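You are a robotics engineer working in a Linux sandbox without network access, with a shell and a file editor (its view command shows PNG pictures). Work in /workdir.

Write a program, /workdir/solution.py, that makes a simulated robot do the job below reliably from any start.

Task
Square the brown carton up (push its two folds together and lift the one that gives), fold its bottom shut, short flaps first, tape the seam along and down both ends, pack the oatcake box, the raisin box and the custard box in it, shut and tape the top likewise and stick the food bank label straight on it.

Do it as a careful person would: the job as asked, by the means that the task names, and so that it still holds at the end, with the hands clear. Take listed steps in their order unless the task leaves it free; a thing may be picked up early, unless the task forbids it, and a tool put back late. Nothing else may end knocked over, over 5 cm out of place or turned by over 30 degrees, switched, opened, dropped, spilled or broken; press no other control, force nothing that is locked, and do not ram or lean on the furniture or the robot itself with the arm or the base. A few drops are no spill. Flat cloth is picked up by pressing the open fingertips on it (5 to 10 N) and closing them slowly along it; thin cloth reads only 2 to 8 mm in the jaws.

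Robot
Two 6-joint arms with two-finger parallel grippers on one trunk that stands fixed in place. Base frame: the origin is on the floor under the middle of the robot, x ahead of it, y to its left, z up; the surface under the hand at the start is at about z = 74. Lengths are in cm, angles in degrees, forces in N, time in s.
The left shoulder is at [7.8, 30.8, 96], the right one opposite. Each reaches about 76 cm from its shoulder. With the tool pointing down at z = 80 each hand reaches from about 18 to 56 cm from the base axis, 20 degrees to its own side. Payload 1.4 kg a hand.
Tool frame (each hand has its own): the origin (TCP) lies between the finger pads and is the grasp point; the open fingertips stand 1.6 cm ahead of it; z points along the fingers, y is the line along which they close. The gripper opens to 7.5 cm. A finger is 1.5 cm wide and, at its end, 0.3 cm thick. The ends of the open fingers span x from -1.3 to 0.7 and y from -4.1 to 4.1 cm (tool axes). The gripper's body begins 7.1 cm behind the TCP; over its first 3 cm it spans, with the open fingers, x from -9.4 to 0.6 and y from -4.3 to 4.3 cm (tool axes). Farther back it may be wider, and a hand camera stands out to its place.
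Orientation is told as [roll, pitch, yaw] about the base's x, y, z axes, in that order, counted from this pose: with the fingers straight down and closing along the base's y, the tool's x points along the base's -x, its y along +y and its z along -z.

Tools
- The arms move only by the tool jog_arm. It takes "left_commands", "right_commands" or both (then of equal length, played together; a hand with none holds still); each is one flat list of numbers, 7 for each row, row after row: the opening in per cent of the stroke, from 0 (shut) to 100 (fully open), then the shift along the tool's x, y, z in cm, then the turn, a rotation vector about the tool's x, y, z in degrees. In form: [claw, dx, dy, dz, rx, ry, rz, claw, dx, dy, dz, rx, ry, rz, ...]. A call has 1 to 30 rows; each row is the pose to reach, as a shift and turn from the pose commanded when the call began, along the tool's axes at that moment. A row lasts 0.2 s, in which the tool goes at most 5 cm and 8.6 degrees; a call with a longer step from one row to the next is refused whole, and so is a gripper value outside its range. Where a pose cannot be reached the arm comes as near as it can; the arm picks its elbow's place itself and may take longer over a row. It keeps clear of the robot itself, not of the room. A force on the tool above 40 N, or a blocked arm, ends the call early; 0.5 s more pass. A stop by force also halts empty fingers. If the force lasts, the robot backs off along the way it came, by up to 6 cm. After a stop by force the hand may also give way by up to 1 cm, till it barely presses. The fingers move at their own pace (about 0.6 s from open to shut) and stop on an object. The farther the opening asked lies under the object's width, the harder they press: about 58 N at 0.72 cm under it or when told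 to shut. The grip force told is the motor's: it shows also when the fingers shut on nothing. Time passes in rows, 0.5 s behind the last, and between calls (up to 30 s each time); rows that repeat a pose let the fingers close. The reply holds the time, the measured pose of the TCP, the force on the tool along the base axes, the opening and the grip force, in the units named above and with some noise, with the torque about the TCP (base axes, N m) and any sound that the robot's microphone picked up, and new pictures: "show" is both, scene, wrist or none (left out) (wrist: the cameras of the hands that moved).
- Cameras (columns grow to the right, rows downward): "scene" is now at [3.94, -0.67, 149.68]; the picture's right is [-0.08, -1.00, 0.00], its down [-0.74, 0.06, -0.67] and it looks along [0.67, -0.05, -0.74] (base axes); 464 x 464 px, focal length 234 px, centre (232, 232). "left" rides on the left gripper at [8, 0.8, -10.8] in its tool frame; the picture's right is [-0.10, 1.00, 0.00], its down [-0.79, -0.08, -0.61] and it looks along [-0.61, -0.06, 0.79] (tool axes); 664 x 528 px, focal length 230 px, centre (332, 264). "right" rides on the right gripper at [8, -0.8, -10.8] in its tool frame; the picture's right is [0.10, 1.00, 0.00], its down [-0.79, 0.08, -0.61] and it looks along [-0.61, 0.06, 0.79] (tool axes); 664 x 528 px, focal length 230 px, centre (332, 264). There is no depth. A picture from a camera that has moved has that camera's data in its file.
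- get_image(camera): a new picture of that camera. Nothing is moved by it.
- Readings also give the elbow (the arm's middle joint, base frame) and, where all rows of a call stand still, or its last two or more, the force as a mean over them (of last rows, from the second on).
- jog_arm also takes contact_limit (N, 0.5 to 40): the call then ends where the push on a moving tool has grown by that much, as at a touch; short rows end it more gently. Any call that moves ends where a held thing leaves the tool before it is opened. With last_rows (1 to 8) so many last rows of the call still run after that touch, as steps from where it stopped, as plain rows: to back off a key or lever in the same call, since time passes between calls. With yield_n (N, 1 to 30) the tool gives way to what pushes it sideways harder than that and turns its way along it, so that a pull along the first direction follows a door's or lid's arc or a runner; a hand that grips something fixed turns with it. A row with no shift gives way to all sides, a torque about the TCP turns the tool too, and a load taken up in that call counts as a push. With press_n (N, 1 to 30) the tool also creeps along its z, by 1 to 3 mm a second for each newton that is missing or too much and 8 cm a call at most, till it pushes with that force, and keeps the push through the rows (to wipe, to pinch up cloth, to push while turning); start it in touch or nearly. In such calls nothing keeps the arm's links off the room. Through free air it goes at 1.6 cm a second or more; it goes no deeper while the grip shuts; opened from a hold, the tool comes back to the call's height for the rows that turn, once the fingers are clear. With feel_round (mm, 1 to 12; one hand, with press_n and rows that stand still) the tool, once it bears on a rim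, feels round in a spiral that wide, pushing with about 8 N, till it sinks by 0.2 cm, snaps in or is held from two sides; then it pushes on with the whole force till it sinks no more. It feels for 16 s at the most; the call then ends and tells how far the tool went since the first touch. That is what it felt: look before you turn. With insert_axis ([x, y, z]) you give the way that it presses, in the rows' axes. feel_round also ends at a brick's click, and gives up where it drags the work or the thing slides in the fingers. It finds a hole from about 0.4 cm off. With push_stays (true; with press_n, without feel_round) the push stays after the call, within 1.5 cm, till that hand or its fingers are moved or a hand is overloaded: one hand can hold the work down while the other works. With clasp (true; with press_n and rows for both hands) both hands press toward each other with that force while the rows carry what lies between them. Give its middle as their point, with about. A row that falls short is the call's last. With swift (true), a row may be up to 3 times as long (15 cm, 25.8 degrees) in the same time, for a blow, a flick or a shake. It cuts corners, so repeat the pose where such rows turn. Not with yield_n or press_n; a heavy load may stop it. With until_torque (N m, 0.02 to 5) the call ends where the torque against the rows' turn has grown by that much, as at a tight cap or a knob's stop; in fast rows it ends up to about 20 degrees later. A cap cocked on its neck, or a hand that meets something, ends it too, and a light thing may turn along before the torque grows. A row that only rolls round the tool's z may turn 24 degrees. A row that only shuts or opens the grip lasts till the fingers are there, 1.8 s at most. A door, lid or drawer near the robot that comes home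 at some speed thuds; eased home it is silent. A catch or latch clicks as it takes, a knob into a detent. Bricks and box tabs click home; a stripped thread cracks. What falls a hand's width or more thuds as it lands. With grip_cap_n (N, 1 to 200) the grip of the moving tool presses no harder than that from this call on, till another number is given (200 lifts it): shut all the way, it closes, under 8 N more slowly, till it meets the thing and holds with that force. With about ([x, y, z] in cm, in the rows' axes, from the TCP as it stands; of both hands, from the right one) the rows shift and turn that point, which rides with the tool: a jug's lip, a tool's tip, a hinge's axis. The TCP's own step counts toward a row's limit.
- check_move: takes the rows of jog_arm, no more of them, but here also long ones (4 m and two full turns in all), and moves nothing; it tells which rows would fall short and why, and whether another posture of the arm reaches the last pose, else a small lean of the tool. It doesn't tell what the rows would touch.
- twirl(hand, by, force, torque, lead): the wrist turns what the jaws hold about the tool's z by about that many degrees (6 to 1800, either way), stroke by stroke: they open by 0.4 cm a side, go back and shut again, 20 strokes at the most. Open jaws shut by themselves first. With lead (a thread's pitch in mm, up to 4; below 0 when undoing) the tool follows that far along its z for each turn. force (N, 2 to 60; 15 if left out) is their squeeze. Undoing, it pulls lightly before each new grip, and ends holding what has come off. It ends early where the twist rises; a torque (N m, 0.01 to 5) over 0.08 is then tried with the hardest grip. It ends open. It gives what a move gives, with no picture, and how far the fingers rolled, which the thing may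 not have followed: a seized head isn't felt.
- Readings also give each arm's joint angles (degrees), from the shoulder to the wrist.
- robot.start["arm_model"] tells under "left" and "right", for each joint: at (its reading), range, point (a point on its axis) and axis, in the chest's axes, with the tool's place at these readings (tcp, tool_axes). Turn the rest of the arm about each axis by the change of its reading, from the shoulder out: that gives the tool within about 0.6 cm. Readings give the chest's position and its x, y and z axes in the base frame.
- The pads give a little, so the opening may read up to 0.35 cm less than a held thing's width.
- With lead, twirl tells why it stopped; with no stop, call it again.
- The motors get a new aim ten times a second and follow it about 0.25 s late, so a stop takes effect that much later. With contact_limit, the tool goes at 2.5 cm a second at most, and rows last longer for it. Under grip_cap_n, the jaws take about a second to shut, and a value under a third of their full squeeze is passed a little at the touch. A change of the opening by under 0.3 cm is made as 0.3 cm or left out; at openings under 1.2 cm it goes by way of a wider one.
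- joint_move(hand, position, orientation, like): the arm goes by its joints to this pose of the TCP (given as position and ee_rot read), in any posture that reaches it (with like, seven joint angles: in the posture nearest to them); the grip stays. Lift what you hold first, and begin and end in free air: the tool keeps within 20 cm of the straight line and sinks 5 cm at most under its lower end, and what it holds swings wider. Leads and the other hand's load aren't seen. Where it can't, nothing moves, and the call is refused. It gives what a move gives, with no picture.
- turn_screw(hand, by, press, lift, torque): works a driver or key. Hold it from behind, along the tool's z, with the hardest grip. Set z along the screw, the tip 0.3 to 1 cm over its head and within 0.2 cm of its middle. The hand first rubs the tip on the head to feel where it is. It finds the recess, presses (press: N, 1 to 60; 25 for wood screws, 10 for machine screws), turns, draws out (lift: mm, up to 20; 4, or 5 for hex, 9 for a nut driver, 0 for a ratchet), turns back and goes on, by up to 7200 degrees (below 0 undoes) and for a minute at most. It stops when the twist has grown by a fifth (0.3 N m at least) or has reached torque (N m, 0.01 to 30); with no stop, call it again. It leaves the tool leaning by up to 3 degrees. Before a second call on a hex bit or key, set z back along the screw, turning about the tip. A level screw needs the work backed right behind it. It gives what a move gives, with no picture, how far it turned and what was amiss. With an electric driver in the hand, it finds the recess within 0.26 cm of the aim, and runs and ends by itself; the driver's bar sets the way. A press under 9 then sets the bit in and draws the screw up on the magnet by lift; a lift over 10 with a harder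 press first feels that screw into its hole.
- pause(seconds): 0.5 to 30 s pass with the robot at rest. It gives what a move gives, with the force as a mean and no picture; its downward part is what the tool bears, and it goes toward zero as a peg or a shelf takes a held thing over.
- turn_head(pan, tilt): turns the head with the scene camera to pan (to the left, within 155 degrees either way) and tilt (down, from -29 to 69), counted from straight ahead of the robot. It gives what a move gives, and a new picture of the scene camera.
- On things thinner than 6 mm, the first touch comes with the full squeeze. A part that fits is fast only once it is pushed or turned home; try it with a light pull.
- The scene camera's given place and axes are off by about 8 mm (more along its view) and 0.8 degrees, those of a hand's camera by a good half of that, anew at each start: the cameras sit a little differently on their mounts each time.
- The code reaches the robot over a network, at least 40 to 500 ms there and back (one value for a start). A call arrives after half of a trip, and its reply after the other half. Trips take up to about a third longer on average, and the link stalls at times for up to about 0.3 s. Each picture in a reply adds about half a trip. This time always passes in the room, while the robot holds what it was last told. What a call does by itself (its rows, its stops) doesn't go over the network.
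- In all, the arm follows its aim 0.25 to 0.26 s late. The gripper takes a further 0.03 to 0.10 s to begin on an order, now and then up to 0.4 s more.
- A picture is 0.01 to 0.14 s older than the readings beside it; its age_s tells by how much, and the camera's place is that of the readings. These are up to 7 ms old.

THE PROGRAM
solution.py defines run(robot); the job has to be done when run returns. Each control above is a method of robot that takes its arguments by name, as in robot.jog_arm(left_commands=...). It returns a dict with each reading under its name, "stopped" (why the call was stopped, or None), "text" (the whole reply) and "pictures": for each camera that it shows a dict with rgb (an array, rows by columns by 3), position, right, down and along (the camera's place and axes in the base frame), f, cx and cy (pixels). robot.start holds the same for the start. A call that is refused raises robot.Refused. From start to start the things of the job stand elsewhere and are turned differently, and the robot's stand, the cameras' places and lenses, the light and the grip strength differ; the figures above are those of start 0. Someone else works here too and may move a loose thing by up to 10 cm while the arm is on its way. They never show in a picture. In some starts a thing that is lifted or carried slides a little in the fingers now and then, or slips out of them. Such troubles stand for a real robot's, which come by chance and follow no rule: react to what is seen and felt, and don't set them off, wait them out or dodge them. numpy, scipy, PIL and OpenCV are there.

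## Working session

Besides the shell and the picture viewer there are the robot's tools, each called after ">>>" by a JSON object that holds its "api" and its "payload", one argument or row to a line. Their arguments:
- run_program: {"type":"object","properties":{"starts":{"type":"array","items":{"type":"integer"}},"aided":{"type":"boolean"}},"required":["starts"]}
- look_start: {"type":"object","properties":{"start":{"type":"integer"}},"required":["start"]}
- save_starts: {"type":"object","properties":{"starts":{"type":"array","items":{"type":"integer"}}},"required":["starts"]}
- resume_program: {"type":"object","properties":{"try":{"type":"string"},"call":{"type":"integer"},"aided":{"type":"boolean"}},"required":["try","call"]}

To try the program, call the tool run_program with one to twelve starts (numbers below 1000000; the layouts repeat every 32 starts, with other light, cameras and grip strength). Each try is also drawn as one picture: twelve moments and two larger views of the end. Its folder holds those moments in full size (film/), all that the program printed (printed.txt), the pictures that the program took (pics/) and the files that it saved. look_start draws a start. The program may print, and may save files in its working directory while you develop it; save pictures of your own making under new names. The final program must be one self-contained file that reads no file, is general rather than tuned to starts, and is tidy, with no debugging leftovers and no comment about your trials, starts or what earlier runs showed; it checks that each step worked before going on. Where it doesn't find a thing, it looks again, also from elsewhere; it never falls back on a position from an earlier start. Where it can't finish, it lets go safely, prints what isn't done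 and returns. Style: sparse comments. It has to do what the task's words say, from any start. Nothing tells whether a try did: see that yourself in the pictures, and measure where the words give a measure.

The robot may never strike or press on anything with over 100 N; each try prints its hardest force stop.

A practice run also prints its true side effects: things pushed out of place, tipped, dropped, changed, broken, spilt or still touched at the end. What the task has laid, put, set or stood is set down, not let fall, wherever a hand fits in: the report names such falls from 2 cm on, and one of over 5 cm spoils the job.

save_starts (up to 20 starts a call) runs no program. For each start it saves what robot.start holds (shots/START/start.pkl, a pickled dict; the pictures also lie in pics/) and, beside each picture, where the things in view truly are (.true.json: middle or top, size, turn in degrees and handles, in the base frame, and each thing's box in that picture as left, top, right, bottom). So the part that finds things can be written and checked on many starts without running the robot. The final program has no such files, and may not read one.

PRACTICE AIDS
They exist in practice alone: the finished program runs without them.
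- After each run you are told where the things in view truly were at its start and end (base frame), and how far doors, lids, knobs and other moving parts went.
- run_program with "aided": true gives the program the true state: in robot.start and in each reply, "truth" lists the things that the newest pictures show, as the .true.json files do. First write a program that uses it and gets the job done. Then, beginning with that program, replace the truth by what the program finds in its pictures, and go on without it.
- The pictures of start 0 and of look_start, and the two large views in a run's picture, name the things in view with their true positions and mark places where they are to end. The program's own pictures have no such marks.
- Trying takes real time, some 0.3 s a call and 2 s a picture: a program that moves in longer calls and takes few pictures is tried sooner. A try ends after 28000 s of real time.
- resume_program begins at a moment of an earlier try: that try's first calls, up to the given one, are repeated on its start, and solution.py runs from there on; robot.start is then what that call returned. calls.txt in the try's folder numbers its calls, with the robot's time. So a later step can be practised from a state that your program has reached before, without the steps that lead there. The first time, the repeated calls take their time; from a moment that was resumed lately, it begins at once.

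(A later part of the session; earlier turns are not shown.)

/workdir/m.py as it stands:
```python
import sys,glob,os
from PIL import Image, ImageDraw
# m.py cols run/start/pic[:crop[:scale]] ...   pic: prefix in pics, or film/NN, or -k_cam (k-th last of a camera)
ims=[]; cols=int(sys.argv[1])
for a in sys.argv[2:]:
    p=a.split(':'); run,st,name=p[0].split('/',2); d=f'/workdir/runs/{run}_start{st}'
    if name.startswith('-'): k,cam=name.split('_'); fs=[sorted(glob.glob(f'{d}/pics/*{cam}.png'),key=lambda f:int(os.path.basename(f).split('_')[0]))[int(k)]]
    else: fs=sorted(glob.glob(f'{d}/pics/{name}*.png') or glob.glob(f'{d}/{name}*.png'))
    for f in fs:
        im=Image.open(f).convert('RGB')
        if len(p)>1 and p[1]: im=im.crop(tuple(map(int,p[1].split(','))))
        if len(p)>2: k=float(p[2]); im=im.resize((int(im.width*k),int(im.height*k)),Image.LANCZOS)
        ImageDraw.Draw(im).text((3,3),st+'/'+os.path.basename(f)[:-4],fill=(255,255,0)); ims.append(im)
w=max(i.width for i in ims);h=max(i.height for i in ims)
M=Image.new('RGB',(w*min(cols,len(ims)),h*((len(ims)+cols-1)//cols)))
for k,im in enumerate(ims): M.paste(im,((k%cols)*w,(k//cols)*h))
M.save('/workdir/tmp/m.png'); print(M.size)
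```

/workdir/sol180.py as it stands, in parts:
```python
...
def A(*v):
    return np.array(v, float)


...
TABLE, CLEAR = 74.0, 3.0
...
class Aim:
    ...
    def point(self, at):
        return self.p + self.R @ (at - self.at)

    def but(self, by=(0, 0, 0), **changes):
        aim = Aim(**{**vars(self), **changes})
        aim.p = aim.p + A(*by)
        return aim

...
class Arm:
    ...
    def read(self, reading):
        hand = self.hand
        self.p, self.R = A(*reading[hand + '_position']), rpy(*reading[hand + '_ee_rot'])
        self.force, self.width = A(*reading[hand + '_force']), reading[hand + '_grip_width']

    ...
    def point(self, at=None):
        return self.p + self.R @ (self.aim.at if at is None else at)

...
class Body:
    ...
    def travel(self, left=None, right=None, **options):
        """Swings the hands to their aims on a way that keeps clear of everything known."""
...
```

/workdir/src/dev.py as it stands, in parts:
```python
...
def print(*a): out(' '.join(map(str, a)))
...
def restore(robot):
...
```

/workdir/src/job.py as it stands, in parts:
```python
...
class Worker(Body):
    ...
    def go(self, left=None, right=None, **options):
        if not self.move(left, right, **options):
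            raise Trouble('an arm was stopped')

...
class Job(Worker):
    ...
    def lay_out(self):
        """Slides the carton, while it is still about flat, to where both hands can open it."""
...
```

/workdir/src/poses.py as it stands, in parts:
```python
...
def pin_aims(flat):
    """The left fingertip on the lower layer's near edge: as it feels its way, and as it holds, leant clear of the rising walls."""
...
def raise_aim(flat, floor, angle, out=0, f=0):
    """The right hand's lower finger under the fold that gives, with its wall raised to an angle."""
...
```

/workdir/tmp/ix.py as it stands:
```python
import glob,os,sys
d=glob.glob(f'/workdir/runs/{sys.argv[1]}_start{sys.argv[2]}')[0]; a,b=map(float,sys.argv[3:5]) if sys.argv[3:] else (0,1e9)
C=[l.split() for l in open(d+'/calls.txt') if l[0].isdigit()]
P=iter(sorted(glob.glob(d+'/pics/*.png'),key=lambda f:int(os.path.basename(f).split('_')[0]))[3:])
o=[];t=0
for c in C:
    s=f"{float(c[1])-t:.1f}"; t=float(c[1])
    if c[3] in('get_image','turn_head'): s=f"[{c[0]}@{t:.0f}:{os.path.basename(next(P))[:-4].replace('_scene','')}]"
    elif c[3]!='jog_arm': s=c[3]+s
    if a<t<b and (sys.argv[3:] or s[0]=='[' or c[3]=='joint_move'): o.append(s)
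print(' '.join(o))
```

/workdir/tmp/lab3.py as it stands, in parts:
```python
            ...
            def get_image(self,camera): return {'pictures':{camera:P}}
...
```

View /workdir/tmp/m.png

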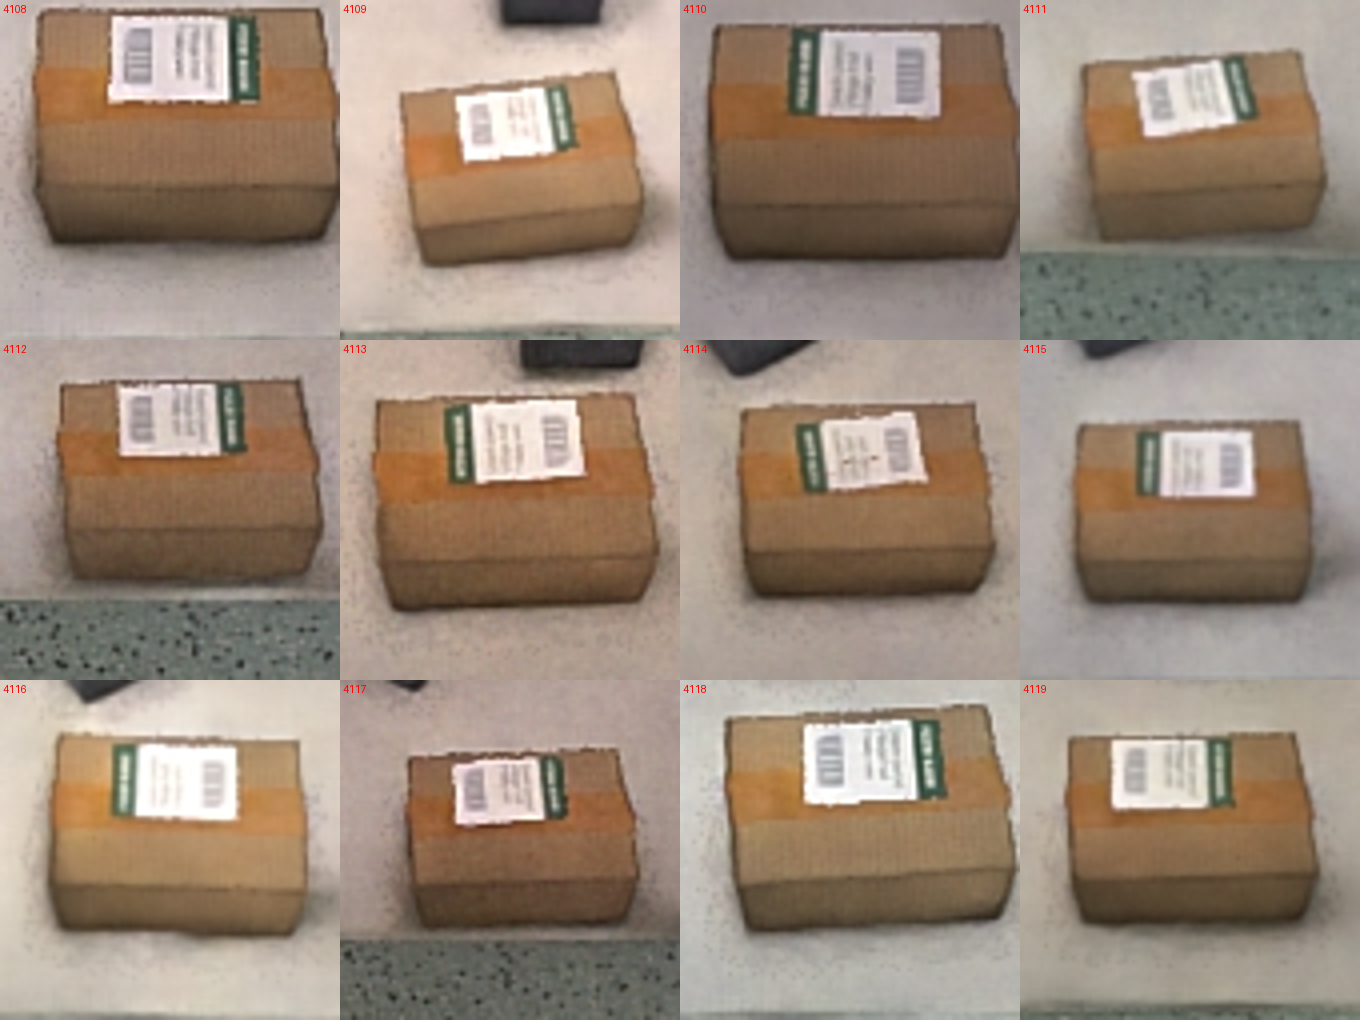

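```bash
cd /workdir && cmp solution.py runs/185_start4118/solution.py && sed -n 313,338p src/job.py && sed -n 352,439p src/job.py; grep -n "def pin_aims" -A16 src/poses.py; python3 tmp/ix.py 185 4118 0 420 | cut -c1-2500
```

```text
    def opening_slack(self, flat):
        swept = Block(flat.at(0, 6), flat.yaw, (25.2, 49.4, 15))
        rooms = {name: spacing(b, swept) for name, b in self.things.items() if name != 'carton'}
        if self.label.foot[1] > flat.at(12.6, 8.5)[1]:
            # Only a short flap comes near, and the label's free end yields to it.
            rooms['feeder'] = max(rooms['feeder'], min(spacing(Block(self.label.at(2.6), self.label.yaw, FEEDER), swept), 0.9))
        room = min(*rooms.values(), flat.at(-14, 6)[0] - self.edge, flat.corners()[:, 0].min() - self.edge + 2)
        if room < 0:
            return room - 3
        tube = Block(flat.at(0, 7.6), flat.yaw, TUBE)
        feel, hold = pin_aims(flat)
        right = [raise_aim(flat, 0.2, a, out) for a, out in ((0, 2.5), (45, 0), (90, 0), (140, 0))]
        right += [upend_aim(tube, 0, *more, grip=100) for more in ((45, -2.5), (27, 2.5, 0))]
        left = min(self.slack('left', [feel.but(Z * 5, f=Z * 0), feel, hold], 'carton'), (flat.foot[0] - 39) / 2, (flat.foot[1] + 20) / 2)
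        return min(room, left, self.slack('right', right, 'carton'))

    def flat_place(self, flat):
        places = [Block((x, y, TABLE), yaw, FLAT) for x in np.r_[39:42:0.5, 42:54] for y in range(-20, -3, 2) for yaw in range(-20, 21, 5)]
        places.sort(key=lambda b: norm(b.foot - flat.foot) + abs(b.yaw - flat.yaw) / 6 + abs(b.yaw) / 4 + abs(b.foot[1] + 12) / 3 + 9 * (b.foot[1] < -15))
        best = -np.inf, None
        for place in places:
            best = max(best, (self.opening_slack(place), place), key=lambda b: b[0])
            if best[0] > 1.2:
                break
        return best

    def find_fold(self):
        """The carton's outline when flat, and how far its wall stands up."""
        return unfolded(self.find_carton(FLAT_FORM, TUBE_FORM), self.form)

    def lay_out(self):
        """Slides the carton, while it is still about flat, to where both hands can open it."""
        flat, angle = self.find_fold()
        for _ in range(3 * (angle < 35)):
            slack, place = self.flat_place(flat)
            note(self, 'lay', place.foot, place.yaw, slack, self.opening_slack(flat))
            if self.opening_slack(flat) > min(slack - 0.5, 0.7) and abs(flat.yaw) < 22:
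                break
            self.drag(flat, place, angle)
            flat, angle = self.find_fold()
        return flat, angle

    def pin(self, flat):
        """Gets the left fingertip onto the lower layer; returns the table's height as the right one reads it."""
        def aim(x, z, press=0):
            return feel.but(flat.W @ A(x + 1.6, 0, z), f=-Z * press)

        (feel, hold), over = pin_aims(flat), raise_aim(flat, 0, 0, 2.5)
        self.travel(aim(-1.6, 5), over.but(Z * 8))
        self.confirm_carton()
        self.go(aim(-1.6, 1.4), over.but(Z * 1.6), step=1.5)
        self.go(aim(-1.6, -0.8), over.but(-Z * 0.6), step=0.5)
        z, floor = (self.arm[h].point()[2] - TABLE for h in HANDS)
        self.go(aim(-1.6, z, 11))
        bare, x, up = self.left.point()[2], 1.0, 0.45
        for least in (0.2, 0.12, 0.12, 0.12, 0.12):
            self.left.way_out = [aim(x, z + 0.7), aim(x - 2.5, z + 2), aim(x - 2.5, 7)]
            self.go([aim(x - 2.6, z + up + 0.4), aim(x - 1.8, z + up), aim(x, z + up)], step=0.5)
            height = self.left.point()[2] - TABLE - z
            self.go(aim(x, z + 0.35, 11))
            thickness = self.left.point()[2] - bare
            note(self, 'pin', height, thickness)
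            if least < thickness < 0.55:
                hold = hold.but(p=self.left.aim.p)
                self.go(hold, turn=3)
                self.left.way_out = [hold.but(flat.W @ A(*by), f=Z * 0) for by in ((0, 0, 0.4), (-2, 0, 1.7), (-3, 0, 7))]
                note(self, 'pinned', hold.f)
                return floor
            self.go([aim(x, z + 2), aim(x - 2.6, z + 2)], step=1)
            if thickness < 0.55:
                x, up = x + 0.8, up + (0.7 - height) * (thickness < 0.12)
            else:
                up -= max(height - 0.85, 0.2)
        raise Trouble('found no hold on the lower layer')

    def see_fold(self, flat):
        """Like find_fold, with the hands staying on the carton."""
        guesses = flat, Block(flat.at(0, 7.6), flat.yaw, TUBE)
        carton, self.form = self.likeliest(self.look(), (FLAT_FORM, TUBE_FORM), guesses) or (None, self.form)
        if carton is None:
            raise Trouble('lost sight of the carton')
        self.things['carton'] = carton
        note(self, 'carton')
        return unfolded(carton, self.form)

    def square_up(self):
        flat, angle = self.lay_out()
        if angle > 74:
            return
        floor = self.pin(flat)
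        flat, angle = self.see_fold(flat)
        self.go(right=[raise_aim(flat, floor + 0.25, max(angle - 20, 0), out) for out in (2, -2.4)], step=0.6)
        touch = (self.right.aim.p - self.right.point()) @ flat.W @ Y - 2 if angle < 5 else 0
        note(self, 'under', touch)
        self.go(right=[raise_aim(flat, floor, max(a, angle - 20), touch * (1 - a / 90), 6 if a < 5 else 4.5)
                       for a in (0, 3, 10, 20, 30, 45, 60)], step=1.2)
        note(self, 'raised')
        if self.see_fold(flat)[1] < 40:
            raise Trouble('the fold did not come up')
        bend = 139
        for _ in range(2):
            self.go(right=[raise_aim(flat, floor, a, 0, 4) for a in np.linspace(75, bend, 6)], step=1.2)
            note(self, 'bent', bend)
            self.wait(8)
            self.go(right=[raise_aim(flat, floor, a, 1) for a in (bend - 10, 112, 100)] + [raise_aim(flat, floor, 88, 5)], step=1.5)
            angle = self.see_fold(flat)[1]
            if not 55 < angle < 88:
                break
            bend = min(bend + (91 - angle) * 1.5, 152)
        self.go(right=self.right.aim.but((0, -3, 3)))
        self.leave('left')
        if self.find_fold()[1] < 70:  # stiff card stays a little askew till the short flaps hold it
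            raise Trouble('the carton does not stay open')

94:def pin_aims(flat):
95-    """The left fingertip on the lower layer's near edge: as it feels its way, and as it holds, leant clear of the rising walls."""
96-    def aim(x, f, pitch, side=28, roll=100):
97-        R = rotv(-Y * pitch) @ rotv(-X * side) @ lean(0, 0, -roll)
98-        return Aim(flat.at(x - 12.6, 6.3), flat.W @ R, f=flat.W @ A(*f), grip=0)
99-
100-    holds = [aim(1, (3, 0, -19), *way) for way in ((31,), (29,), (28, 30, 95), (28, 32, 90), (26, 32, 90))]
101-    return off_body('left', [aim(-1.6, (0, 0, -11), pitch) for pitch in range(26, 0, -2)], 0.9), off_body('left', holds, 0.8)
102-
103-
104-def raise_aim(flat, floor, angle, out=0, f=0):
105-    """The right hand's lower finger under the fold that gives, with its wall raised to an angle."""
106-    up, r = np.interp(angle, [0, 20, 60, 90], [0, 0.8, 1.6, 0]), np.interp(angle, [60, 90], [15, 13.4])
107-    inward = A(0, sin(angle), cos(angle))
108-    p = A(np.interp(angle, [45, 100], [-9, 1.5]), -3.75 - r * cos(angle), floor + r * sin(angle))
109-    p -= inward * (0.35 + out) if angle > 60 else Y * out
110-    forward = np.interp(flat.at(-10, -18.7)[0], [28, 38], [-8, 22])
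3.1 [2@4:002] [3@4:003] [4@5:004] [5@5:005] 4.0 0.8 [8@10:008_left] 0.9 0.8 1.2 3.1 1.2 2.6 1.8 1.4 0.9 1.9 [19@26:022] 4.6 0.8 [22@31:026_left] 0.9 0.7 0.8 0.8 1.1 3.2 1.2 2.4 1.7 1.4 1.0 4.6 [35@51:042] 5.4 0.7 [38@57:046_left] 0.9 0.9 0.7 0.8 1.2 3.3 1.2 3.0 1.8 1.3 1.0 2.2 [51@76:062] [52@76:063] 4.7 2.0 0.8 1.3 1.2 0.8 0.8 0.9 0.8 0.8 0.7 0.8 0.8 0.8 0.7 0.8 4.2 3.8 [71@103:086] [72@103:087] 5.7 [74@109:090] 1.3 1.3 3.2 1.8 4.0 [80@120:097] 5.5 [82@126:099] 1.7 1.5 1.6 2.8 1.6 2.1 2.4 1.6 2.2 2.3 1.6 2.2 2.4 1.6 2.1 2.4 1.6 2.2 2.5 2.4 5.0 [104@172:126] 4.9 [106@177:128] 1.3 1.3 2.4 1.8 4.3 [112@188:135] 5.5 [114@194:137] 1.7 1.5 1.6 2.8 1.6 2.1 2.4 1.6 2.2 2.3 1.6 2.2 2.4 1.5 2.2 2.4 1.6 2.1 2.6 2.4 5.0 [136@239:162] 5.0 [138@244:164] 1.2 1.4 2.4 1.7 4.3 [144@256:170] 5.5 [146@261:172] 1.8 1.6 1.6 2.8 1.5 2.2 2.4 1.5 2.2 2.4 1.6 2.1 2.4 1.6 2.2 2.4 1.5 2.2 2.6 2.4 5.0 [168@307:197] 5.1 [170@312:199] 1.2 1.4 2.4 1.8 4.2 [176@323:205] 5.5 [178@329:207] 1.6 1.6 1.6 2.8 1.5 2.2 2.4 1.5 2.2 2.4 1.6 2.1 2.4 1.6 2.2 2.3 1.6 2.2 2.6 2.3 5.0 [200@375:231] 5.2 [202@380:233] 1.2 1.4 2.4 1.8 4.1 [208@391:239] 5.5 [210@397:241] 1.6 1.6 1.6 2.7 1.6 2.2 2.4 1.5 2.2 2.4 1.6
```

```bash
cd /workdir && grep -n "def label_end" -A42 src/eyes.py; grep -n "def label_aim" -A28 src/poses.py; cat tmp/ends.py
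```

```text
462:    def label_end(self, guess, side):
463-        """The free end of the held label, against the card below it; the hand is on the given side."""
464-        xs, ys = np.arange(-6, 6, 0.15), np.arange(-4, 4, 0.15)
465-        paper = 1 - self.share('card', [[guess.at(x, side * y) for y in ys] for x in xs])
466-        k = np.argmax(paper.sum(0) * 0.15 > 4.5)
467-        run = paper[:, k + 2:k + 6].mean(1) if 0 < k < len(ys) - 9 else xs * 0
468-        if not 6 < run.sum() * 0.15 < 9.5:
469-            return None
470-        middle = xs @ run / run.sum() - 0.5
471-        rows = np.abs(xs - middle) < 3.1
472-        slope, y = np.polyfit(xs[rows] - middle, side * (ys[k + 8] - paper[rows, :k + 8].sum(1) * 0.15), 1)
473-        return Block(guess.at(middle, y), guess.yaw + heading((1, slope)), LABEL)
474-
475-    def stuck_label(self, carton, place):
476-        def model(x, y, yaw):
477-            return [Block((x, y, place.foot[2]), yaw, (LABEL[1], LABEL[0], 0)).corners()]
478-
479-        top = self.area(Block(place.foot, place.yaw, (2 * WIDE - 1, 2 * LONG - 1.6, 0)).corners())
480-        (x, y, yaw), fit = match(self.view, 1 - self.mask['card'], model, [(*place.foot[:2], place.yaw)], (0.6, 0.6, 4), top)
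481-        return Block((x, y, place.foot[2]), yaw, LABEL) if fit > 0.65 else None
200:def label_aim(label, hand, depth, up, grip, tilt):
201-    return Aim(label.at(depth - 5.7, 0, 7.5 + up), label.W @ lean(0, tilt, 90 * SIDE[hand]), grip=grip)
202-
203-
204-def stick_aim(place, hand, tilt, back, up, grip=0):
205-    s = SIDE[hand]
206-    return Aim(place.at(0, s * (3.8 + back), up), place.W @ lean(-90 * s, tilt, 90 * s), grip=grip)
207-
208-
209-def rub_aim(place, hand, x, y, up, f=0):
210-    s = SIDE[hand]
211-    return Aim(place.at(x, s * y, up), place.W @ lean(-90 * s, 40), f=-Z * f, grip=0)
212-
213-
214-def spacing(a, b):
215-    return min(a.gap(b.rim()), b.gap(a.rim()))
216-
217-
218-def blend(a, b, t, period=180):
219-    return type(a)(a.foot + (b.foot - a.foot) * t, a.yaw + wrap(b.yaw - a.yaw, period) * t, a.size)
import sys,glob,os
from PIL import Image,ImageDraw
ds=sorted(glob.glob(f'/workdir/runs/{sys.argv[1]}_start*'),key=lambda d:int(d.split('start')[1]))
S=4; W,H=85*S,85*S; M=Image.new('RGB',(W*4,H*((len(ds)+3)//4)))
for i,d in enumerate(ds):
    ps=sorted(glob.glob(d+'/pics/*_scene.png'),key=lambda f:int(os.path.basename(f).split('_')[0]))
    p=ps[-2] if os.path.exists(d+'/full.txt') else ps[-1]
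    im=Image.open(p).crop((190,165,275,250)).resize((W,H),Image.BICUBIC); ImageDraw.Draw(im).text((3,3),d.split('start')[1],fill='red')
    M.paste(im,(i%4*W,i//4*H))
M.save('/workdir/tmp/m.png')
```

```bash
cd /workdir && python3 tmp/ix.py 185 4118 | tr ' ' '\n' | sed -n 30,48p | tr '\n' ' '; C=170,110,360,260:2.3; python3 m.py 3 185/4118/087_scene:$C 185/4118/097_scene:$C 185/4118/099_scene:$C 185/4118/126_scene:$C 185/4118/135_scene:$C 185/4118/162_scene:$C
```

```text
[202@380:233] [208@391:239] [210@397:241] [232@443:265] [234@448:267] [240@459:273] [242@464:275] [264@510:298] [266@516:300] [272@527:306] [274@532:308] [296@578:331] [298@583:333] [304@594:339] [306@600:341] [316@616:351] [319@624:354] [323@641:358] [327@652:362] (1308, 690)
```

View /workdir/tmp/m.png

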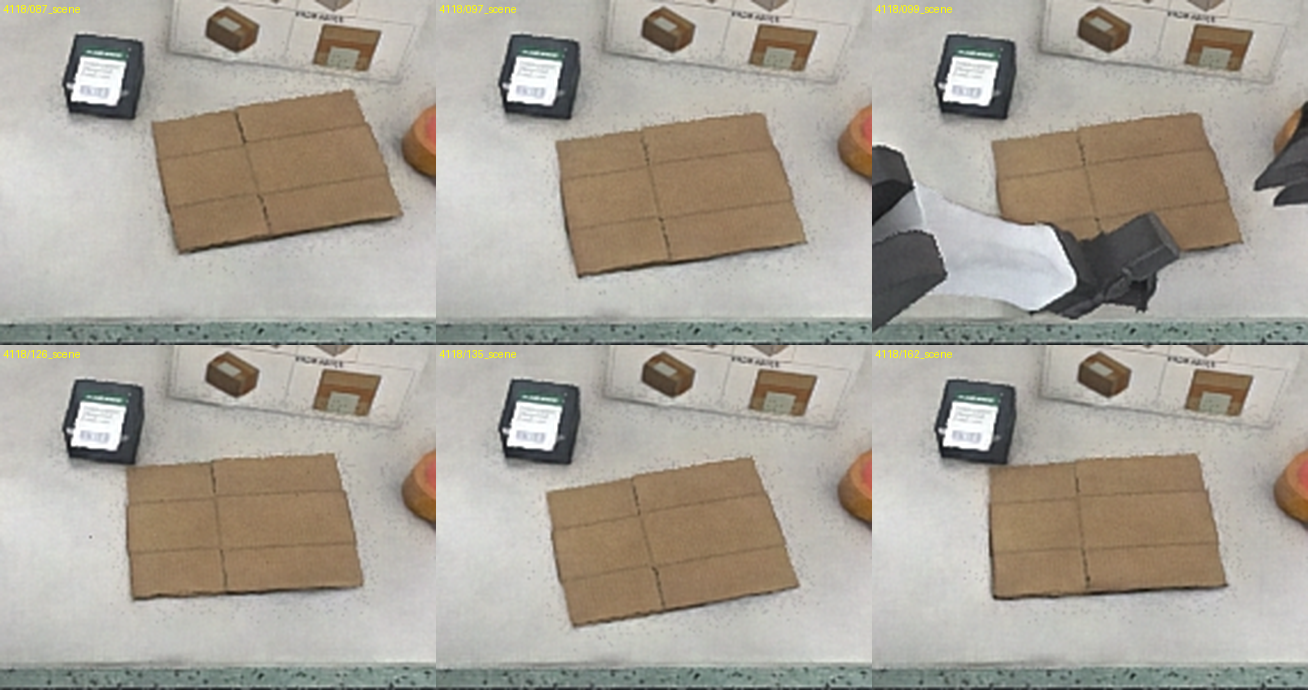

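```bash
cd /workdir && cp solution.py sol185.py && grep -h "\[pin t" runs/1[3-9]*/full.txt | awk '{printf "%s/%s ", $3,$4}' | cut -c1-2600; python3 mk.py until=square loud=pin,lay tries=2
```

```text
0.54/0.31 0.46/0.29 0.42/0.24 0.47/0.30 0.54/0.24 0.54/0.22 0.40/0.29 0.43/0.34 0.56/0.30 0.59/0.18 0.54/0.33 0.43/-0.07 0.99/0.85 0.59/0.02 1.09/0.85 0.58/-0.15 0.50/0.88 0.92/0.80 0.90/0.79 0.76/0.82 0.88/0.83 0.59/0.88 0.88/0.81 0.90/0.86 0.77/0.86 0.87/0.89 0.59/0.86 0.92/0.90 0.72/0.85 0.86/0.85 0.98/0.82 0.52/0.30 0.57/0.24 0.42/0.24 0.52/0.29 0.42/0.29 0.42/0.16 0.50/0.30 0.49/0.25 0.37/0.29 0.48/0.31 0.46/0.32 0.52/0.24 0.45/0.28 0.40/0.27 0.48/0.34 0.61/0.32 0.49/0.31 0.48/0.29 0.69/0.21 0.42/0.32 0.55/0.27 0.59/0.25 1.46/1.15 0.75/0.07 0.80/0.07 0.67/0.37 0.51/0.25 0.48/0.22 0.41/0.26 1.20/0.96 0.74/-0.08 0.73/-0.08 0.69/-0.07 0.67/-0.11 1.79/-0.09 0.63/0.05 0.74/0.06 0.77/0.05 0.59/-0.04 1.83/-0.12 0.57/-0.09 0.78/-0.03 0.70/-0.11 0.67/-0.01 1.85/-0.09 0.70/-0.05 0.56/-0.12 0.82/0.11 0.59/-0.10 0.45/0.25 0.52/0.28 0.52/0.26 0.43/0.23 0.46/0.22 0.45/0.29 0.48/0.26 0.45/0.27 1.58/1.03 0.80/-0.13 0.73/-0.10 0.82/-0.13 0.64/-0.08 0.57/0.22 0.54/0.21 0.45/0.22 1.53/1.03 0.72/0.36 1.04/0.25 0.98/0.22 0.55/0.26 0.58/0.22 0.48/0.18 0.48/0.31 0.54/0.26 0.59/0.26 0.49/0.24 0.47/0.19 0.50/0.30 0.49/0.14 0.52/0.14 0.53/0.31 0.50/0.26 0.44/0.21 0.42/0.26 0.50/0.31 0.52/0.28 0.48/0.27 0.46/0.27 0.44/0.26 0.50/0.28 0.52/0.30 0.50/0.09 0.69/0.10 0.66/0.12 0.52/0.28 0.42/0.27 0.60/0.08 0.51/0.05 0.92/0.74 0.57/0.01 0.89/0.76 0.39/0.16 0.47/0.15 0.53/0.29 0.57/0.19 0.49/0.22 0.59/0.28 0.52/0.26 0.58/0.17 0.46/0.28 0.48/0.28 0.54/0.29 0.48/0.35 0.41/0.22 0.61/0.18 0.47/0.18 0.44/0.24 
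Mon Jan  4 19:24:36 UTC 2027
undefined: set()
```

>>> {"api": "run_program", "payload": {
  "starts": [4118],
  "aided": true
}}

```text
start 4118: the program ran to its end; ended at 230 s after 134 calls; force stops 0; side effects: none; picture: runs/186_start4118/film.png
truly, at the start (base frame, cm): brown carton middle [47.8, -13.4, 74.2], turned -80.0 degrees; oatcake box middle [30.9, 8.1, 76.0], turned -90.0 degrees; brown carton inside top [43.4, -14.2, 81.8], turned -80.0 degrees; raisin box middle [39.5, 11.1, 75.8], turned -74.0 degrees; custard box middle [50.5, 16.2, 76.1], turned 100.0 degrees; food bank label middle [60.3, 7.9, 81.5], turned -98.0 degrees; brown carton left bottom flap middle [38.9, -11.4, 74.8], turned to 0.0 degrees (shut 90.0, open 0.0); brown carton front bottom flap middle [39.1, -14.9, 74.2], turned to 0.0 degrees (shut 90.0, open 0.0); brown carton left wall middle [47.2, -9.9, 74.8], turned to 2.0 degrees (shut 90.0, open 0.0); brown carton back bottom flap middle [41.7, -29.7, 75.1], turned to 0.0 degrees (shut 90.0, open 0.0); brown carton left top flap middle [55.6, -8.5, 74.8], turned to 0.0 degrees (shut 90.0, open 0.0); brown carton back wall middle [50.4, -28.2, 75.1], turned to 178.0 degrees (shut 90.0, open 0.0); brown carton front top flap middle [56.6, -11.9, 74.2], turned to 0.0 degrees (shut 90.0, open 0.0); brown carton back top flap middle [59.2, -26.6, 75.1], turned to 0.0 degrees (shut 90.0, open 0.0); label feeder middle [62.9, 7.6, 77.7], turned -98.0 degrees
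truly, at the end (base frame, cm): brown carton middle [45.0, -3.6, 74.2], turned -91.0 degrees; oatcake box middle [32.1, 31.6, 76.0], turned -1.0 degrees; brown carton inside top [40.5, -3.5, 81.9], turned -91.0 degrees; raisin box middle [36.6, 43.4, 75.8], turned -92.0 degrees; custard box middle [27.4, 42.9, 76.1], turned 89.0 degrees; food bank label middle [62.1, 7.7, 81.5], turned -99.0 degrees; brown carton front bottom flap middle [36.1, -3.4, 74.2], turned to -0.0 degrees (shut 90.0, open 0.0); brown carton back bottom flap middle [35.9, -18.4, 75.1], turned to 0.0 degrees (shut 90.0, open 0.0); brown carton left bottom flap middle [36.5, 0.1, 74.8], turned to 0.4 degrees (shut 90.0, open 0.0); brown carton right bottom flap middle [36.2, -22.0, 74.4], turned to 0.1 degrees (shut 90.0, open 0.0); brown carton back wall middle [44.8, -18.6, 75.1], turned to 178.0 degrees (shut 90.0, open 0.0); brown carton left wall middle [45.0, -0.1, 74.8], turned to 2.0 degrees (shut 90.0, open 0.0); brown carton back top flap middle [53.6, -18.7, 75.1], turned to 0.0 degrees (shut 90.0, open 0.0); brown carton front top flap middle [53.9, -3.7, 74.2], turned to 0.0 degrees (shut 90.0, open 0.0); brown carton left top flap middle [53.5, -0.2, 74.8], turned to 0.0 degrees (shut 90.0, open 0.0); red tape gun middle [48.8, -49.7, 76.9], turned 3.0 degrees
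truly, parts that move: brown carton left bottom flap turns from 90 (shut) to 0 (open) degrees: 0 at the start, 0 to 0.5 on the way, 0.4 at the end; brown carton front bottom flap turns from 90 (shut) to 0 (open) degrees: 0 at the start, 0 to 0 on the way, -0 at the end; brown carton left wall turns from 90 (shut) to 0 (open) degrees: 2 at the start, 2 to 2 on the way, 2 at the end; brown carton back bottom flap turns from 90 (shut) to 0 (open) degrees: 0 at the start, 0 to 0 on the way, 0 at the end; brown carton left top flap turns from 90 (shut) to 0 (open) degrees: 0 at the start, 0 to 0 on the way, 0 at the end; brown carton back wall turns from 90 (shut) to 0 (open) degrees: 178 at the start, 178 to 178 on the way, 178 at the end; brown carton front top flap turns from 90 (shut) to 0 (open) degrees: 0 at the start, 0 to 0 on the way, 0 at the end; brown carton back top flap turns from 90 (shut) to 0 (open) degrees: 0 at the start, 0 to 0 on the way, 0 at the end
[lay t105] [44. -14. 74.] 10 1.25 -1.19 
[lay t123] [44. -14. 74.] 10 1.25 1.09 
[pin t138] 0.56 0.12 Le[-0.3 0.2 -0.4] Re[0. 0.1 1.5] lw=2
[pin t144] 0.78 -0.01 Le[-0.4 0.4 -0.5] Re[0. 0.1 1.4] lw=2
[pin t150] 0.59 -0.01 Le[-0.4 0.6 -0.5] Re[0. 0.1 1.5] lw=2
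[pin t157] 0.86 0.69 Le[-0.2 0.  0.2] Re[0. 0.1 1.5] lw=2
[pin t163] 0.62 0.01 Le[-0.3 0.5 -0.5] Re[0. 0.1 1.4] lw=2
square_up: found no hold on the lower layer
[lay t175] [44. -14. 74.] 10 1.25 -3.05 
[lay t191] [44. -14. 74.] 10 1.25 0.80 
[pin t206] 0.66 0.15 Le[-0.4 0.2 -0.4] Re[-0. -0.  1.4] lw=2
[pin t212] 0.53 0.13 Le[-0.4 0.4 -0.4] Re[-0. -0.  1.4] lw=2
square_up: the fold did not come up
TROUBLE square the fold did not come up 227.4
END square 227.4
```

```bash
cd /workdir && grep -h "\[pin t" runs/1[5-9]*/full.txt | sed 's/.*\] \([-0-9.]* [-0-9.]*\) Le\[\([^]]*\)\].*/\1:\2/' | tail -48 | tr '\n' '|'; ls runs/186_start4118/*.pkl; cat > src/x11.py <<'E'
def run(robot):
    self = restore(robot)
    for ahead in (0.3, 0.6, 0.0, 0.3, 0.6):
        flat, angle = self.lay_out()
        def aim(x, z, press=0):
            return feel.but(flat.W @ A(x + 1.6, 0, z), f=-Z * press)
        (feel, hold), over = pin_aims(flat), raise_aim(flat, 0, 0, 2.5)
        self.travel(aim(-1.6, 5))
        self.go(aim(-1.6, 1.4), step=1.5)
        self.go(aim(-1.6, -0.8), step=0.5)
        z = self.left.point()[2] - TABLE
        self.go(aim(-1.6, z, 11))
        bare, x, up = self.left.point()[2], 1.0, 0.45
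        at = lambda: ' '.join(f'{v:.2f}' for v in flat.W.T @ (self.left.point() - aim(0, z).p))
        self.go([aim(x - 2.6, z + up + 0.4), aim(x - 1.8, z + up), aim(x, z + up)], step=0.5); a = at()
        self.go(aim(x + ahead, z + 0.35, 11))
        print(ahead, f'z {z:.2f} bare {bare - TABLE - z:.2f} | in {a} | pressed {at()} thick {self.left.point()[2] - bare:.2f}')
        robot.get_image(camera='left')
        self.go([aim(x, z + 0.7), aim(x - 2.5, z + 2), aim(x - 2.5, 7)], step=1.5)
    robot.turn_head(pan=150, tilt=-20)
E
python3 mk.py 186_start4118@room x11
```

```text
0.47 0.19:-0.5 0.2 -0.3|0.50 0.30:-0.3 0.1 -0.2|0.49 0.14:-0.4 0.3 -0.4|0.52 0.14:-0.2 0.4 -0.4|0.53 0.31:-0.3 0.4 -0.2|0.50 0.26:-0.4 0.1 -0.3|0.44 0.21:-0.6 0.2 -0.4|0.42 0.26:-0.4 0.1 -0.3|0.50 0.31:-0.3 0.1 -0.2|0.52 0.28:-0.4 0.2 -0.3|0.48 0.27:-0.4 0.1 -0.3|0.46 0.27:-0.4 0.1 -0.2|0.44 0.26:-0.4 0.2 -0.3|0.50 0.28:-0.4 0.1 -0.3|0.52 0.30:-0.5 0.2 -0.2|0.50 0.09:-0.3 0.2 -0.4|0.69 0.10:-0.4 0.5 -0.4|0.66 0.12:-0.3 0.4 -0.4|0.52 0.28:-0.4 0.2 -0.1|0.42 0.27:-0.3 0.2 -0.1|0.60 0.08:-0.2 0.1 -0.4|0.51 0.05:-0.3 0.2 -0.5|0.92 0.74:-0.1 0.  0.2|0.57 0.01:-0.2 0.4 -0.5|0.89 0.76:-0.1 0.  0.2|0.39 0.16:-0.1 0.3 -0.3|0.47 0.15:-0.3 0.3 -0.4|0.53 0.29:-0.3 0.2 -0.2|0.57 0.19:-0.3 0.4 -0.3|0.49 0.22:-0.4 0.3 -0.3|0.59 0.28:-0.5 0.1 -0.3|0.52 0.26:-0.4 0.2 -0.3|0.58 0.17:-0.4 0.3 -0.4|0.46 0.28:-0.3 0.2 -0.3|0.48 0.28:-0.3 0.2 -0.3|0.54 0.29:-0.4 0.2 -0.3|0.48 0.35:-0.4 0.2 -0.2|0.41 0.22:-0.1 0.5 -0.3|0.61 0.18:-0.4 0.4 -0.3|0.47 0.18:-0.4 0.2 -0.3|0.44 0.24:-0.3 0.1 -0.3|0.56 0.12:-0.3 0.2 -0.4|0.78 -0.01:-0.4 0.4 -0.5|0.59 -0.01:-0.4 0.6 -0.5|0.86 0.69:-0.2 0.  0.2|0.62 0.01:-0.3 0.5 -0.5|0.66 0.15:-0.4 0.2 -0.4|0.53 0.13:-0.4 0.4 -0.4|runs/186_start4118/ck_begin.pkl
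runs/186_start4118/ck_clear.pkl
runs/186_start4118/ck_room.pkl
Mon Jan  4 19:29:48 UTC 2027
resume 186_start4118 call ['73', '105.1', 's', 'jog_arm'] 105.1
undefined: set()
```

>>> {"api": "resume_program", "payload": {
  "try": "186_start4118",
  "call": 73,
  "aided": true
}}

```text
start 4118: the program ran to its end; ended at 249 s after 67 calls; force stops 0; side effects: none; picture: runs/187_start4118/film.png
truly, at the start (base frame, cm): brown carton middle [47.8, -13.4, 74.2], turned -80.0 degrees; oatcake box middle [30.9, 8.1, 76.0], turned -90.0 degrees; brown carton inside top [43.4, -14.2, 81.8], turned -80.0 degrees; raisin box middle [39.5, 11.1, 75.8], turned -74.0 degrees; custard box middle [50.5, 16.2, 76.1], turned 100.0 degrees; food bank label middle [60.3, 7.9, 81.5], turned -98.0 degrees; brown carton left bottom flap middle [38.9, -11.4, 74.8], turned to 0.0 degrees (shut 90.0, open 0.0); brown carton front bottom flap middle [39.1, -14.9, 74.2], turned to 0.0 degrees (shut 90.0, open 0.0); brown carton left wall middle [47.2, -9.9, 74.8], turned to 2.0 degrees (shut 90.0, open 0.0); brown carton back bottom flap middle [41.7, -29.7, 75.1], turned to 0.0 degrees (shut 90.0, open 0.0); brown carton left top flap middle [55.6, -8.5, 74.8], turned to 0.0 degrees (shut 90.0, open 0.0); brown carton back wall middle [50.4, -28.2, 75.1], turned to 178.0 degrees (shut 90.0, open 0.0); brown carton front top flap middle [56.6, -11.9, 74.2], turned to 0.0 degrees (shut 90.0, open 0.0); brown carton back top flap middle [59.2, -26.6, 75.1], turned to 0.0 degrees (shut 90.0, open 0.0); label feeder middle [62.9, 7.6, 77.7], turned -98.0 degrees
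truly, at the end (base frame, cm): brown carton inside top [39.0, -7.2, 81.9], turned -81.0 degrees; brown carton front bottom flap middle [34.7, -7.9, 74.2], turned to -0.0 degrees (shut 90.0, open 0.0); brown carton left bottom flap middle [34.5, -4.4, 74.8], turned to 0.3 degrees (shut 90.0, open 0.0); brown carton back bottom flap middle [37.0, -22.7, 75.1], turned to 0.0 degrees (shut 90.0, open 0.0); brown carton left wall middle [42.9, -3.1, 74.8], turned to 2.0 degrees (shut 90.0, open 0.0); brown carton right bottom flap middle [37.9, -26.1, 74.4], turned to -0.0 degrees (shut 90.0, open 0.0); brown carton back wall middle [45.7, -21.3, 75.1], turned to 178.0 degrees (shut 90.0, open 0.0); brown carton left top flap middle [51.3, -1.8, 74.8], turned to 0.0 degrees (shut 90.0, open 0.0); brown carton back top flap middle [54.5, -20.0, 75.1], turned to 0.0 degrees (shut 90.0, open 0.0); red tape gun middle [48.8, -49.7, 76.9], turned 3.0 degrees
truly, parts that move: brown carton left bottom flap turns from 90 (shut) to 0 (open) degrees: 0 at the start, 0 to 0.4 on the way, 0.3 at the end; brown carton front bottom flap turns from 90 (shut) to 0 (open) degrees: 0 at the start, 0 to 0 on the way, -0 at the end; brown carton left wall turns from 90 (shut) to 0 (open) degrees: 2 at the start, 2 to 2 on the way, 2 at the end; brown carton back bottom flap turns from 90 (shut) to 0 (open) degrees: 0 at the start, 0 to 0 on the way, 0 at the end; brown carton left top flap turns from 90 (shut) to 0 (open) degrees: 0 at the start, 0 to 0 on the way, 0 at the end; brown carton back wall turns from 90 (shut) to 0 (open) degrees: 178 at the start, 178 to 178 on the way, 178 at the end; brown carton front top flap turns from 90 (shut) to 0 (open) degrees: 0 at the start,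 0 to 0 on the way, 0 at the end; brown carton back top flap turns from 90 (shut) to 0 (open) degrees: 0 at the start, 0 to 0 on the way, 0 at the end
0.3 z 0.48 bare -0.13 | in 0.92 -0.01 0.66 | pressed 0.68 0.41 -0.09 thick 0.04
0.6 z 0.41 bare -0.17 | in 0.96 -0.12 0.65 | pressed 0.81 0.34 -0.08 thick 0.10
0.0 z 0.41 bare -0.20 | in 0.94 0.03 0.56 | pressed 0.66 0.39 -0.09 thick 0.11
0.3 z 0.39 bare -0.18 | in 0.98 -0.10 0.54 | pressed 0.75 0.33 -0.15 thick 0.03
0.6 z 0.43 bare -0.17 | in 1.08 0.03 0.42 | pressed 1.00 0.37 0.02 thick 0.19
```

```bash
cd /workdir && P=$(ls runs/187_start4118/pics/*_left.png | tail -5 | xargs -n1 basename | sed 's/.png/:270,190,400,300:3.3/; s/^/187\/4118\//'); python3 m.py 3 $P
```

```text
(1287, 726)
```

View /workdir/tmp/m.png

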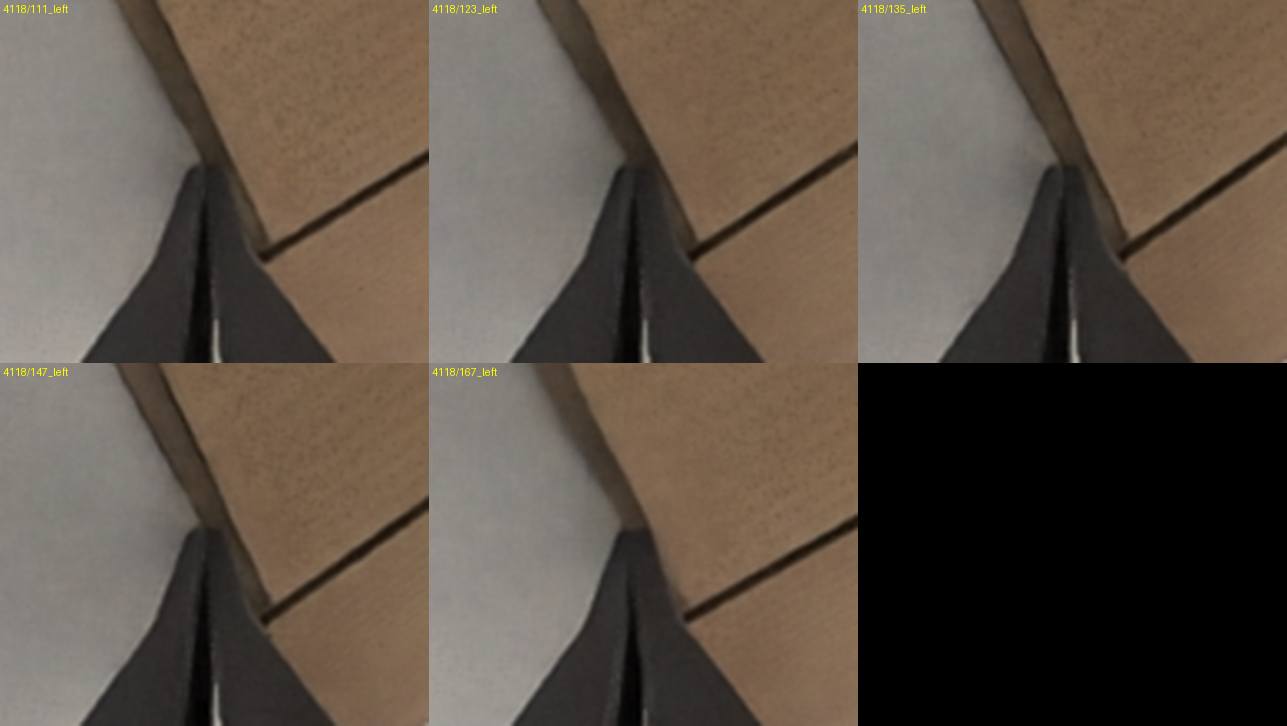

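```bash
cd /workdir && python3 - <<'E'
s=open('src/x11.py').read()
s=s.replace("for ahead in (0.3, 0.6, 0.0, 0.3, 0.6):","for ahead, up in ((1, .45), (1, .3), (0, .3), (.6, .3), (1, .45), (1, .3), (0, .3), (.6, .3), (1.4, .45), (1, .15)):")
s=s.replace("bare, x, up = self.left.point()[2], 1.0, 0.45","bare, x = self.left.point()[2], 1.0 - ahead / 3").replace("print(ahead,","print(ahead, up,")
open('src/x11.py','w').write(s)
E
python3 mk.py 186_start4118@room x11
```

```text
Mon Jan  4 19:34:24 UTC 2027
resume 186_start4118 call ['73', '105.1', 's', 'jog_arm'] 105.1
undefined: set()
```

>>> {"api": "resume_program", "payload": {
  "try": "186_start4118",
  "call": 73
}}

```text
start 4118: the program ran to its end; ended at 359 s after 117 calls; force stops 0; side effects: none; picture: runs/188_start4118/film.png
truly, at the start (base frame, cm): brown carton middle [47.8, -13.4, 74.2], turned -80.0 degrees; oatcake box middle [30.9, 8.1, 76.0], turned -90.0 degrees; brown carton inside top [43.4, -14.2, 81.8], turned -80.0 degrees; raisin box middle [39.5, 11.1, 75.8], turned -74.0 degrees; custard box middle [50.5, 16.2, 76.1], turned 100.0 degrees; food bank label middle [60.3, 7.9, 81.5], turned -98.0 degrees; brown carton left bottom flap middle [38.9, -11.4, 74.8], turned to 0.0 degrees (shut 90.0, open 0.0); brown carton front bottom flap middle [39.1, -14.9, 74.2], turned to 0.0 degrees (shut 90.0, open 0.0); brown carton left wall middle [47.2, -9.9, 74.8], turned to 2.0 degrees (shut 90.0, open 0.0); brown carton back bottom flap middle [41.7, -29.7, 75.1], turned to 0.0 degrees (shut 90.0, open 0.0); brown carton left top flap middle [55.6, -8.5, 74.8], turned to 0.0 degrees (shut 90.0, open 0.0); brown carton back wall middle [50.4, -28.2, 75.1], turned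 to 178.0 degrees (shut 90.0, open 0.0); brown carton front top flap middle [56.6, -11.9, 74.2], turned to 0.0 degrees (shut 90.0, open 0.0); brown carton back top flap middle [59.2, -26.6, 75.1], turned to 0.0 degrees (shut 90.0, open 0.0); label feeder middle [62.9, 7.6, 77.7], turned -98.0 degrees
truly, at the end (base frame, cm): brown carton inside top [39.2, -7.4, 81.9], turned -80.0 degrees; brown carton front bottom flap middle [34.9, -8.1, 74.2], turned to -0.0 degrees (shut 90.0, open 0.0); brown carton left bottom flap middle [34.6, -4.6, 74.8], turned to 0.4 degrees (shut 90.0, open 0.0); brown carton back bottom flap middle [37.5, -22.9, 75.1], turned to 0.0 degrees (shut 90.0, open 0.0); brown carton left wall middle [43.0, -3.1, 74.8], turned to 2.0 degrees (shut 90.0, open 0.0); brown carton right bottom flap middle [38.5, -26.3, 74.4], turned to -0.0 degrees (shut 90.0, open 0.0); brown carton back wall middle [46.2, -21.3, 75.1], turned to 178.0 degrees (shut 90.0, open 0.0); brown carton left top flap middle [51.4, -1.6, 74.8], turned to 0.0 degrees (shut 90.0, open 0.0); brown carton back top flap middle [55.0, -19.8, 75.1], turned to 0.0 degrees (shut 90.0, open 0.0); red tape gun middle [48.8, -49.7, 76.9], turned 3.0 degrees
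truly, parts that move: brown carton left bottom flap turns from 90 (shut) to 0 (open) degrees: 0 at the start, 0 to 0.4 on the way, 0.4 at the end; brown carton front bottom flap turns from 90 (shut) to 0 (open) degrees: 0 at the start, 0 to 0.1 on the way, -0 at the end; brown carton left wall turns from 90 (shut) to 0 (open) degrees: 2 at the start, 2 to 2 on the way, 2 at the end; brown carton back bottom flap turns from 90 (shut) to 0 (open) degrees: 0 at the start, 0 to 0 on the way, 0 at the end; brown carton left top flap turns from 90 (shut) to 0 (open) degrees: 0 at the start, 0 to 0 on the way, 0 at the end; brown carton back wall turns from 90 (shut) to 0 (open) degrees: 178 at the start, 178 to 178 on the way, 178 at the end; brown carton front top flap turns from 90 (shut) to 0 (open) degrees: 0 at the start, 0 to 0 on the way, 0 at the end; brown carton back top flap turns from 90 (shut) to 0 (open) degrees: 0 at the start, 0 to 0 on the way, 0 at the end
1 0.45 z 0.45 bare -0.15 | in 0.67 -0.08 0.66 | pressed 0.55 0.32 -0.03 thick 0.12
1 0.3 z 0.46 bare -0.17 | in 0.72 -0.43 0.69 | pressed 0.67 0.04 -0.05 thick 0.12
0 0.3 z 0.40 bare -0.13 | in 0.95 0.06 0.40 | pressed 0.77 0.20 0.05 thick 0.18
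0.6 0.3 z 0.45 bare -0.19 | in 0.91 -0.34 0.48 | pressed 0.81 0.20 -0.09 thick 0.10
1 0.45 z 0.40 bare -0.14 | in 0.75 0.05 0.61 | pressed 0.68 0.39 -0.02 thick 0.12
1 0.3 z 0.38 bare -0.18 | in 0.73 -0.09 0.50 | pressed 0.67 0.22 -0.05 thick 0.13
0 0.3 z 0.38 bare -0.16 | in 1.05 0.13 0.29 | pressed 0.85 0.27 -0.01 thick 0.15
0.6 0.3 z 0.44 bare -0.11 | in 0.91 -0.36 0.50 | pressed 0.76 -0.01 0.02 thick 0.12
1.4 0.45 z 0.43 bare -0.16 | in 0.70 -0.35 0.70 | pressed 0.69 0.03 0.01 thick 0.17
1 0.15 z 0.44 bare -0.14 | in 0.43 0.20 0.25 | pressed 0.48 0.30 -0.08 thick 0.06
```

```bash
cd /workdir && P=$(ls runs/188_start4118/pics/*_left.png | tail -10 | xargs -n1 basename | sed 's/.png/:290,200,380,290:3/; s/^/188\/4118\//'); python3 m.py 5 $P
```

```text
(1350, 540)
```

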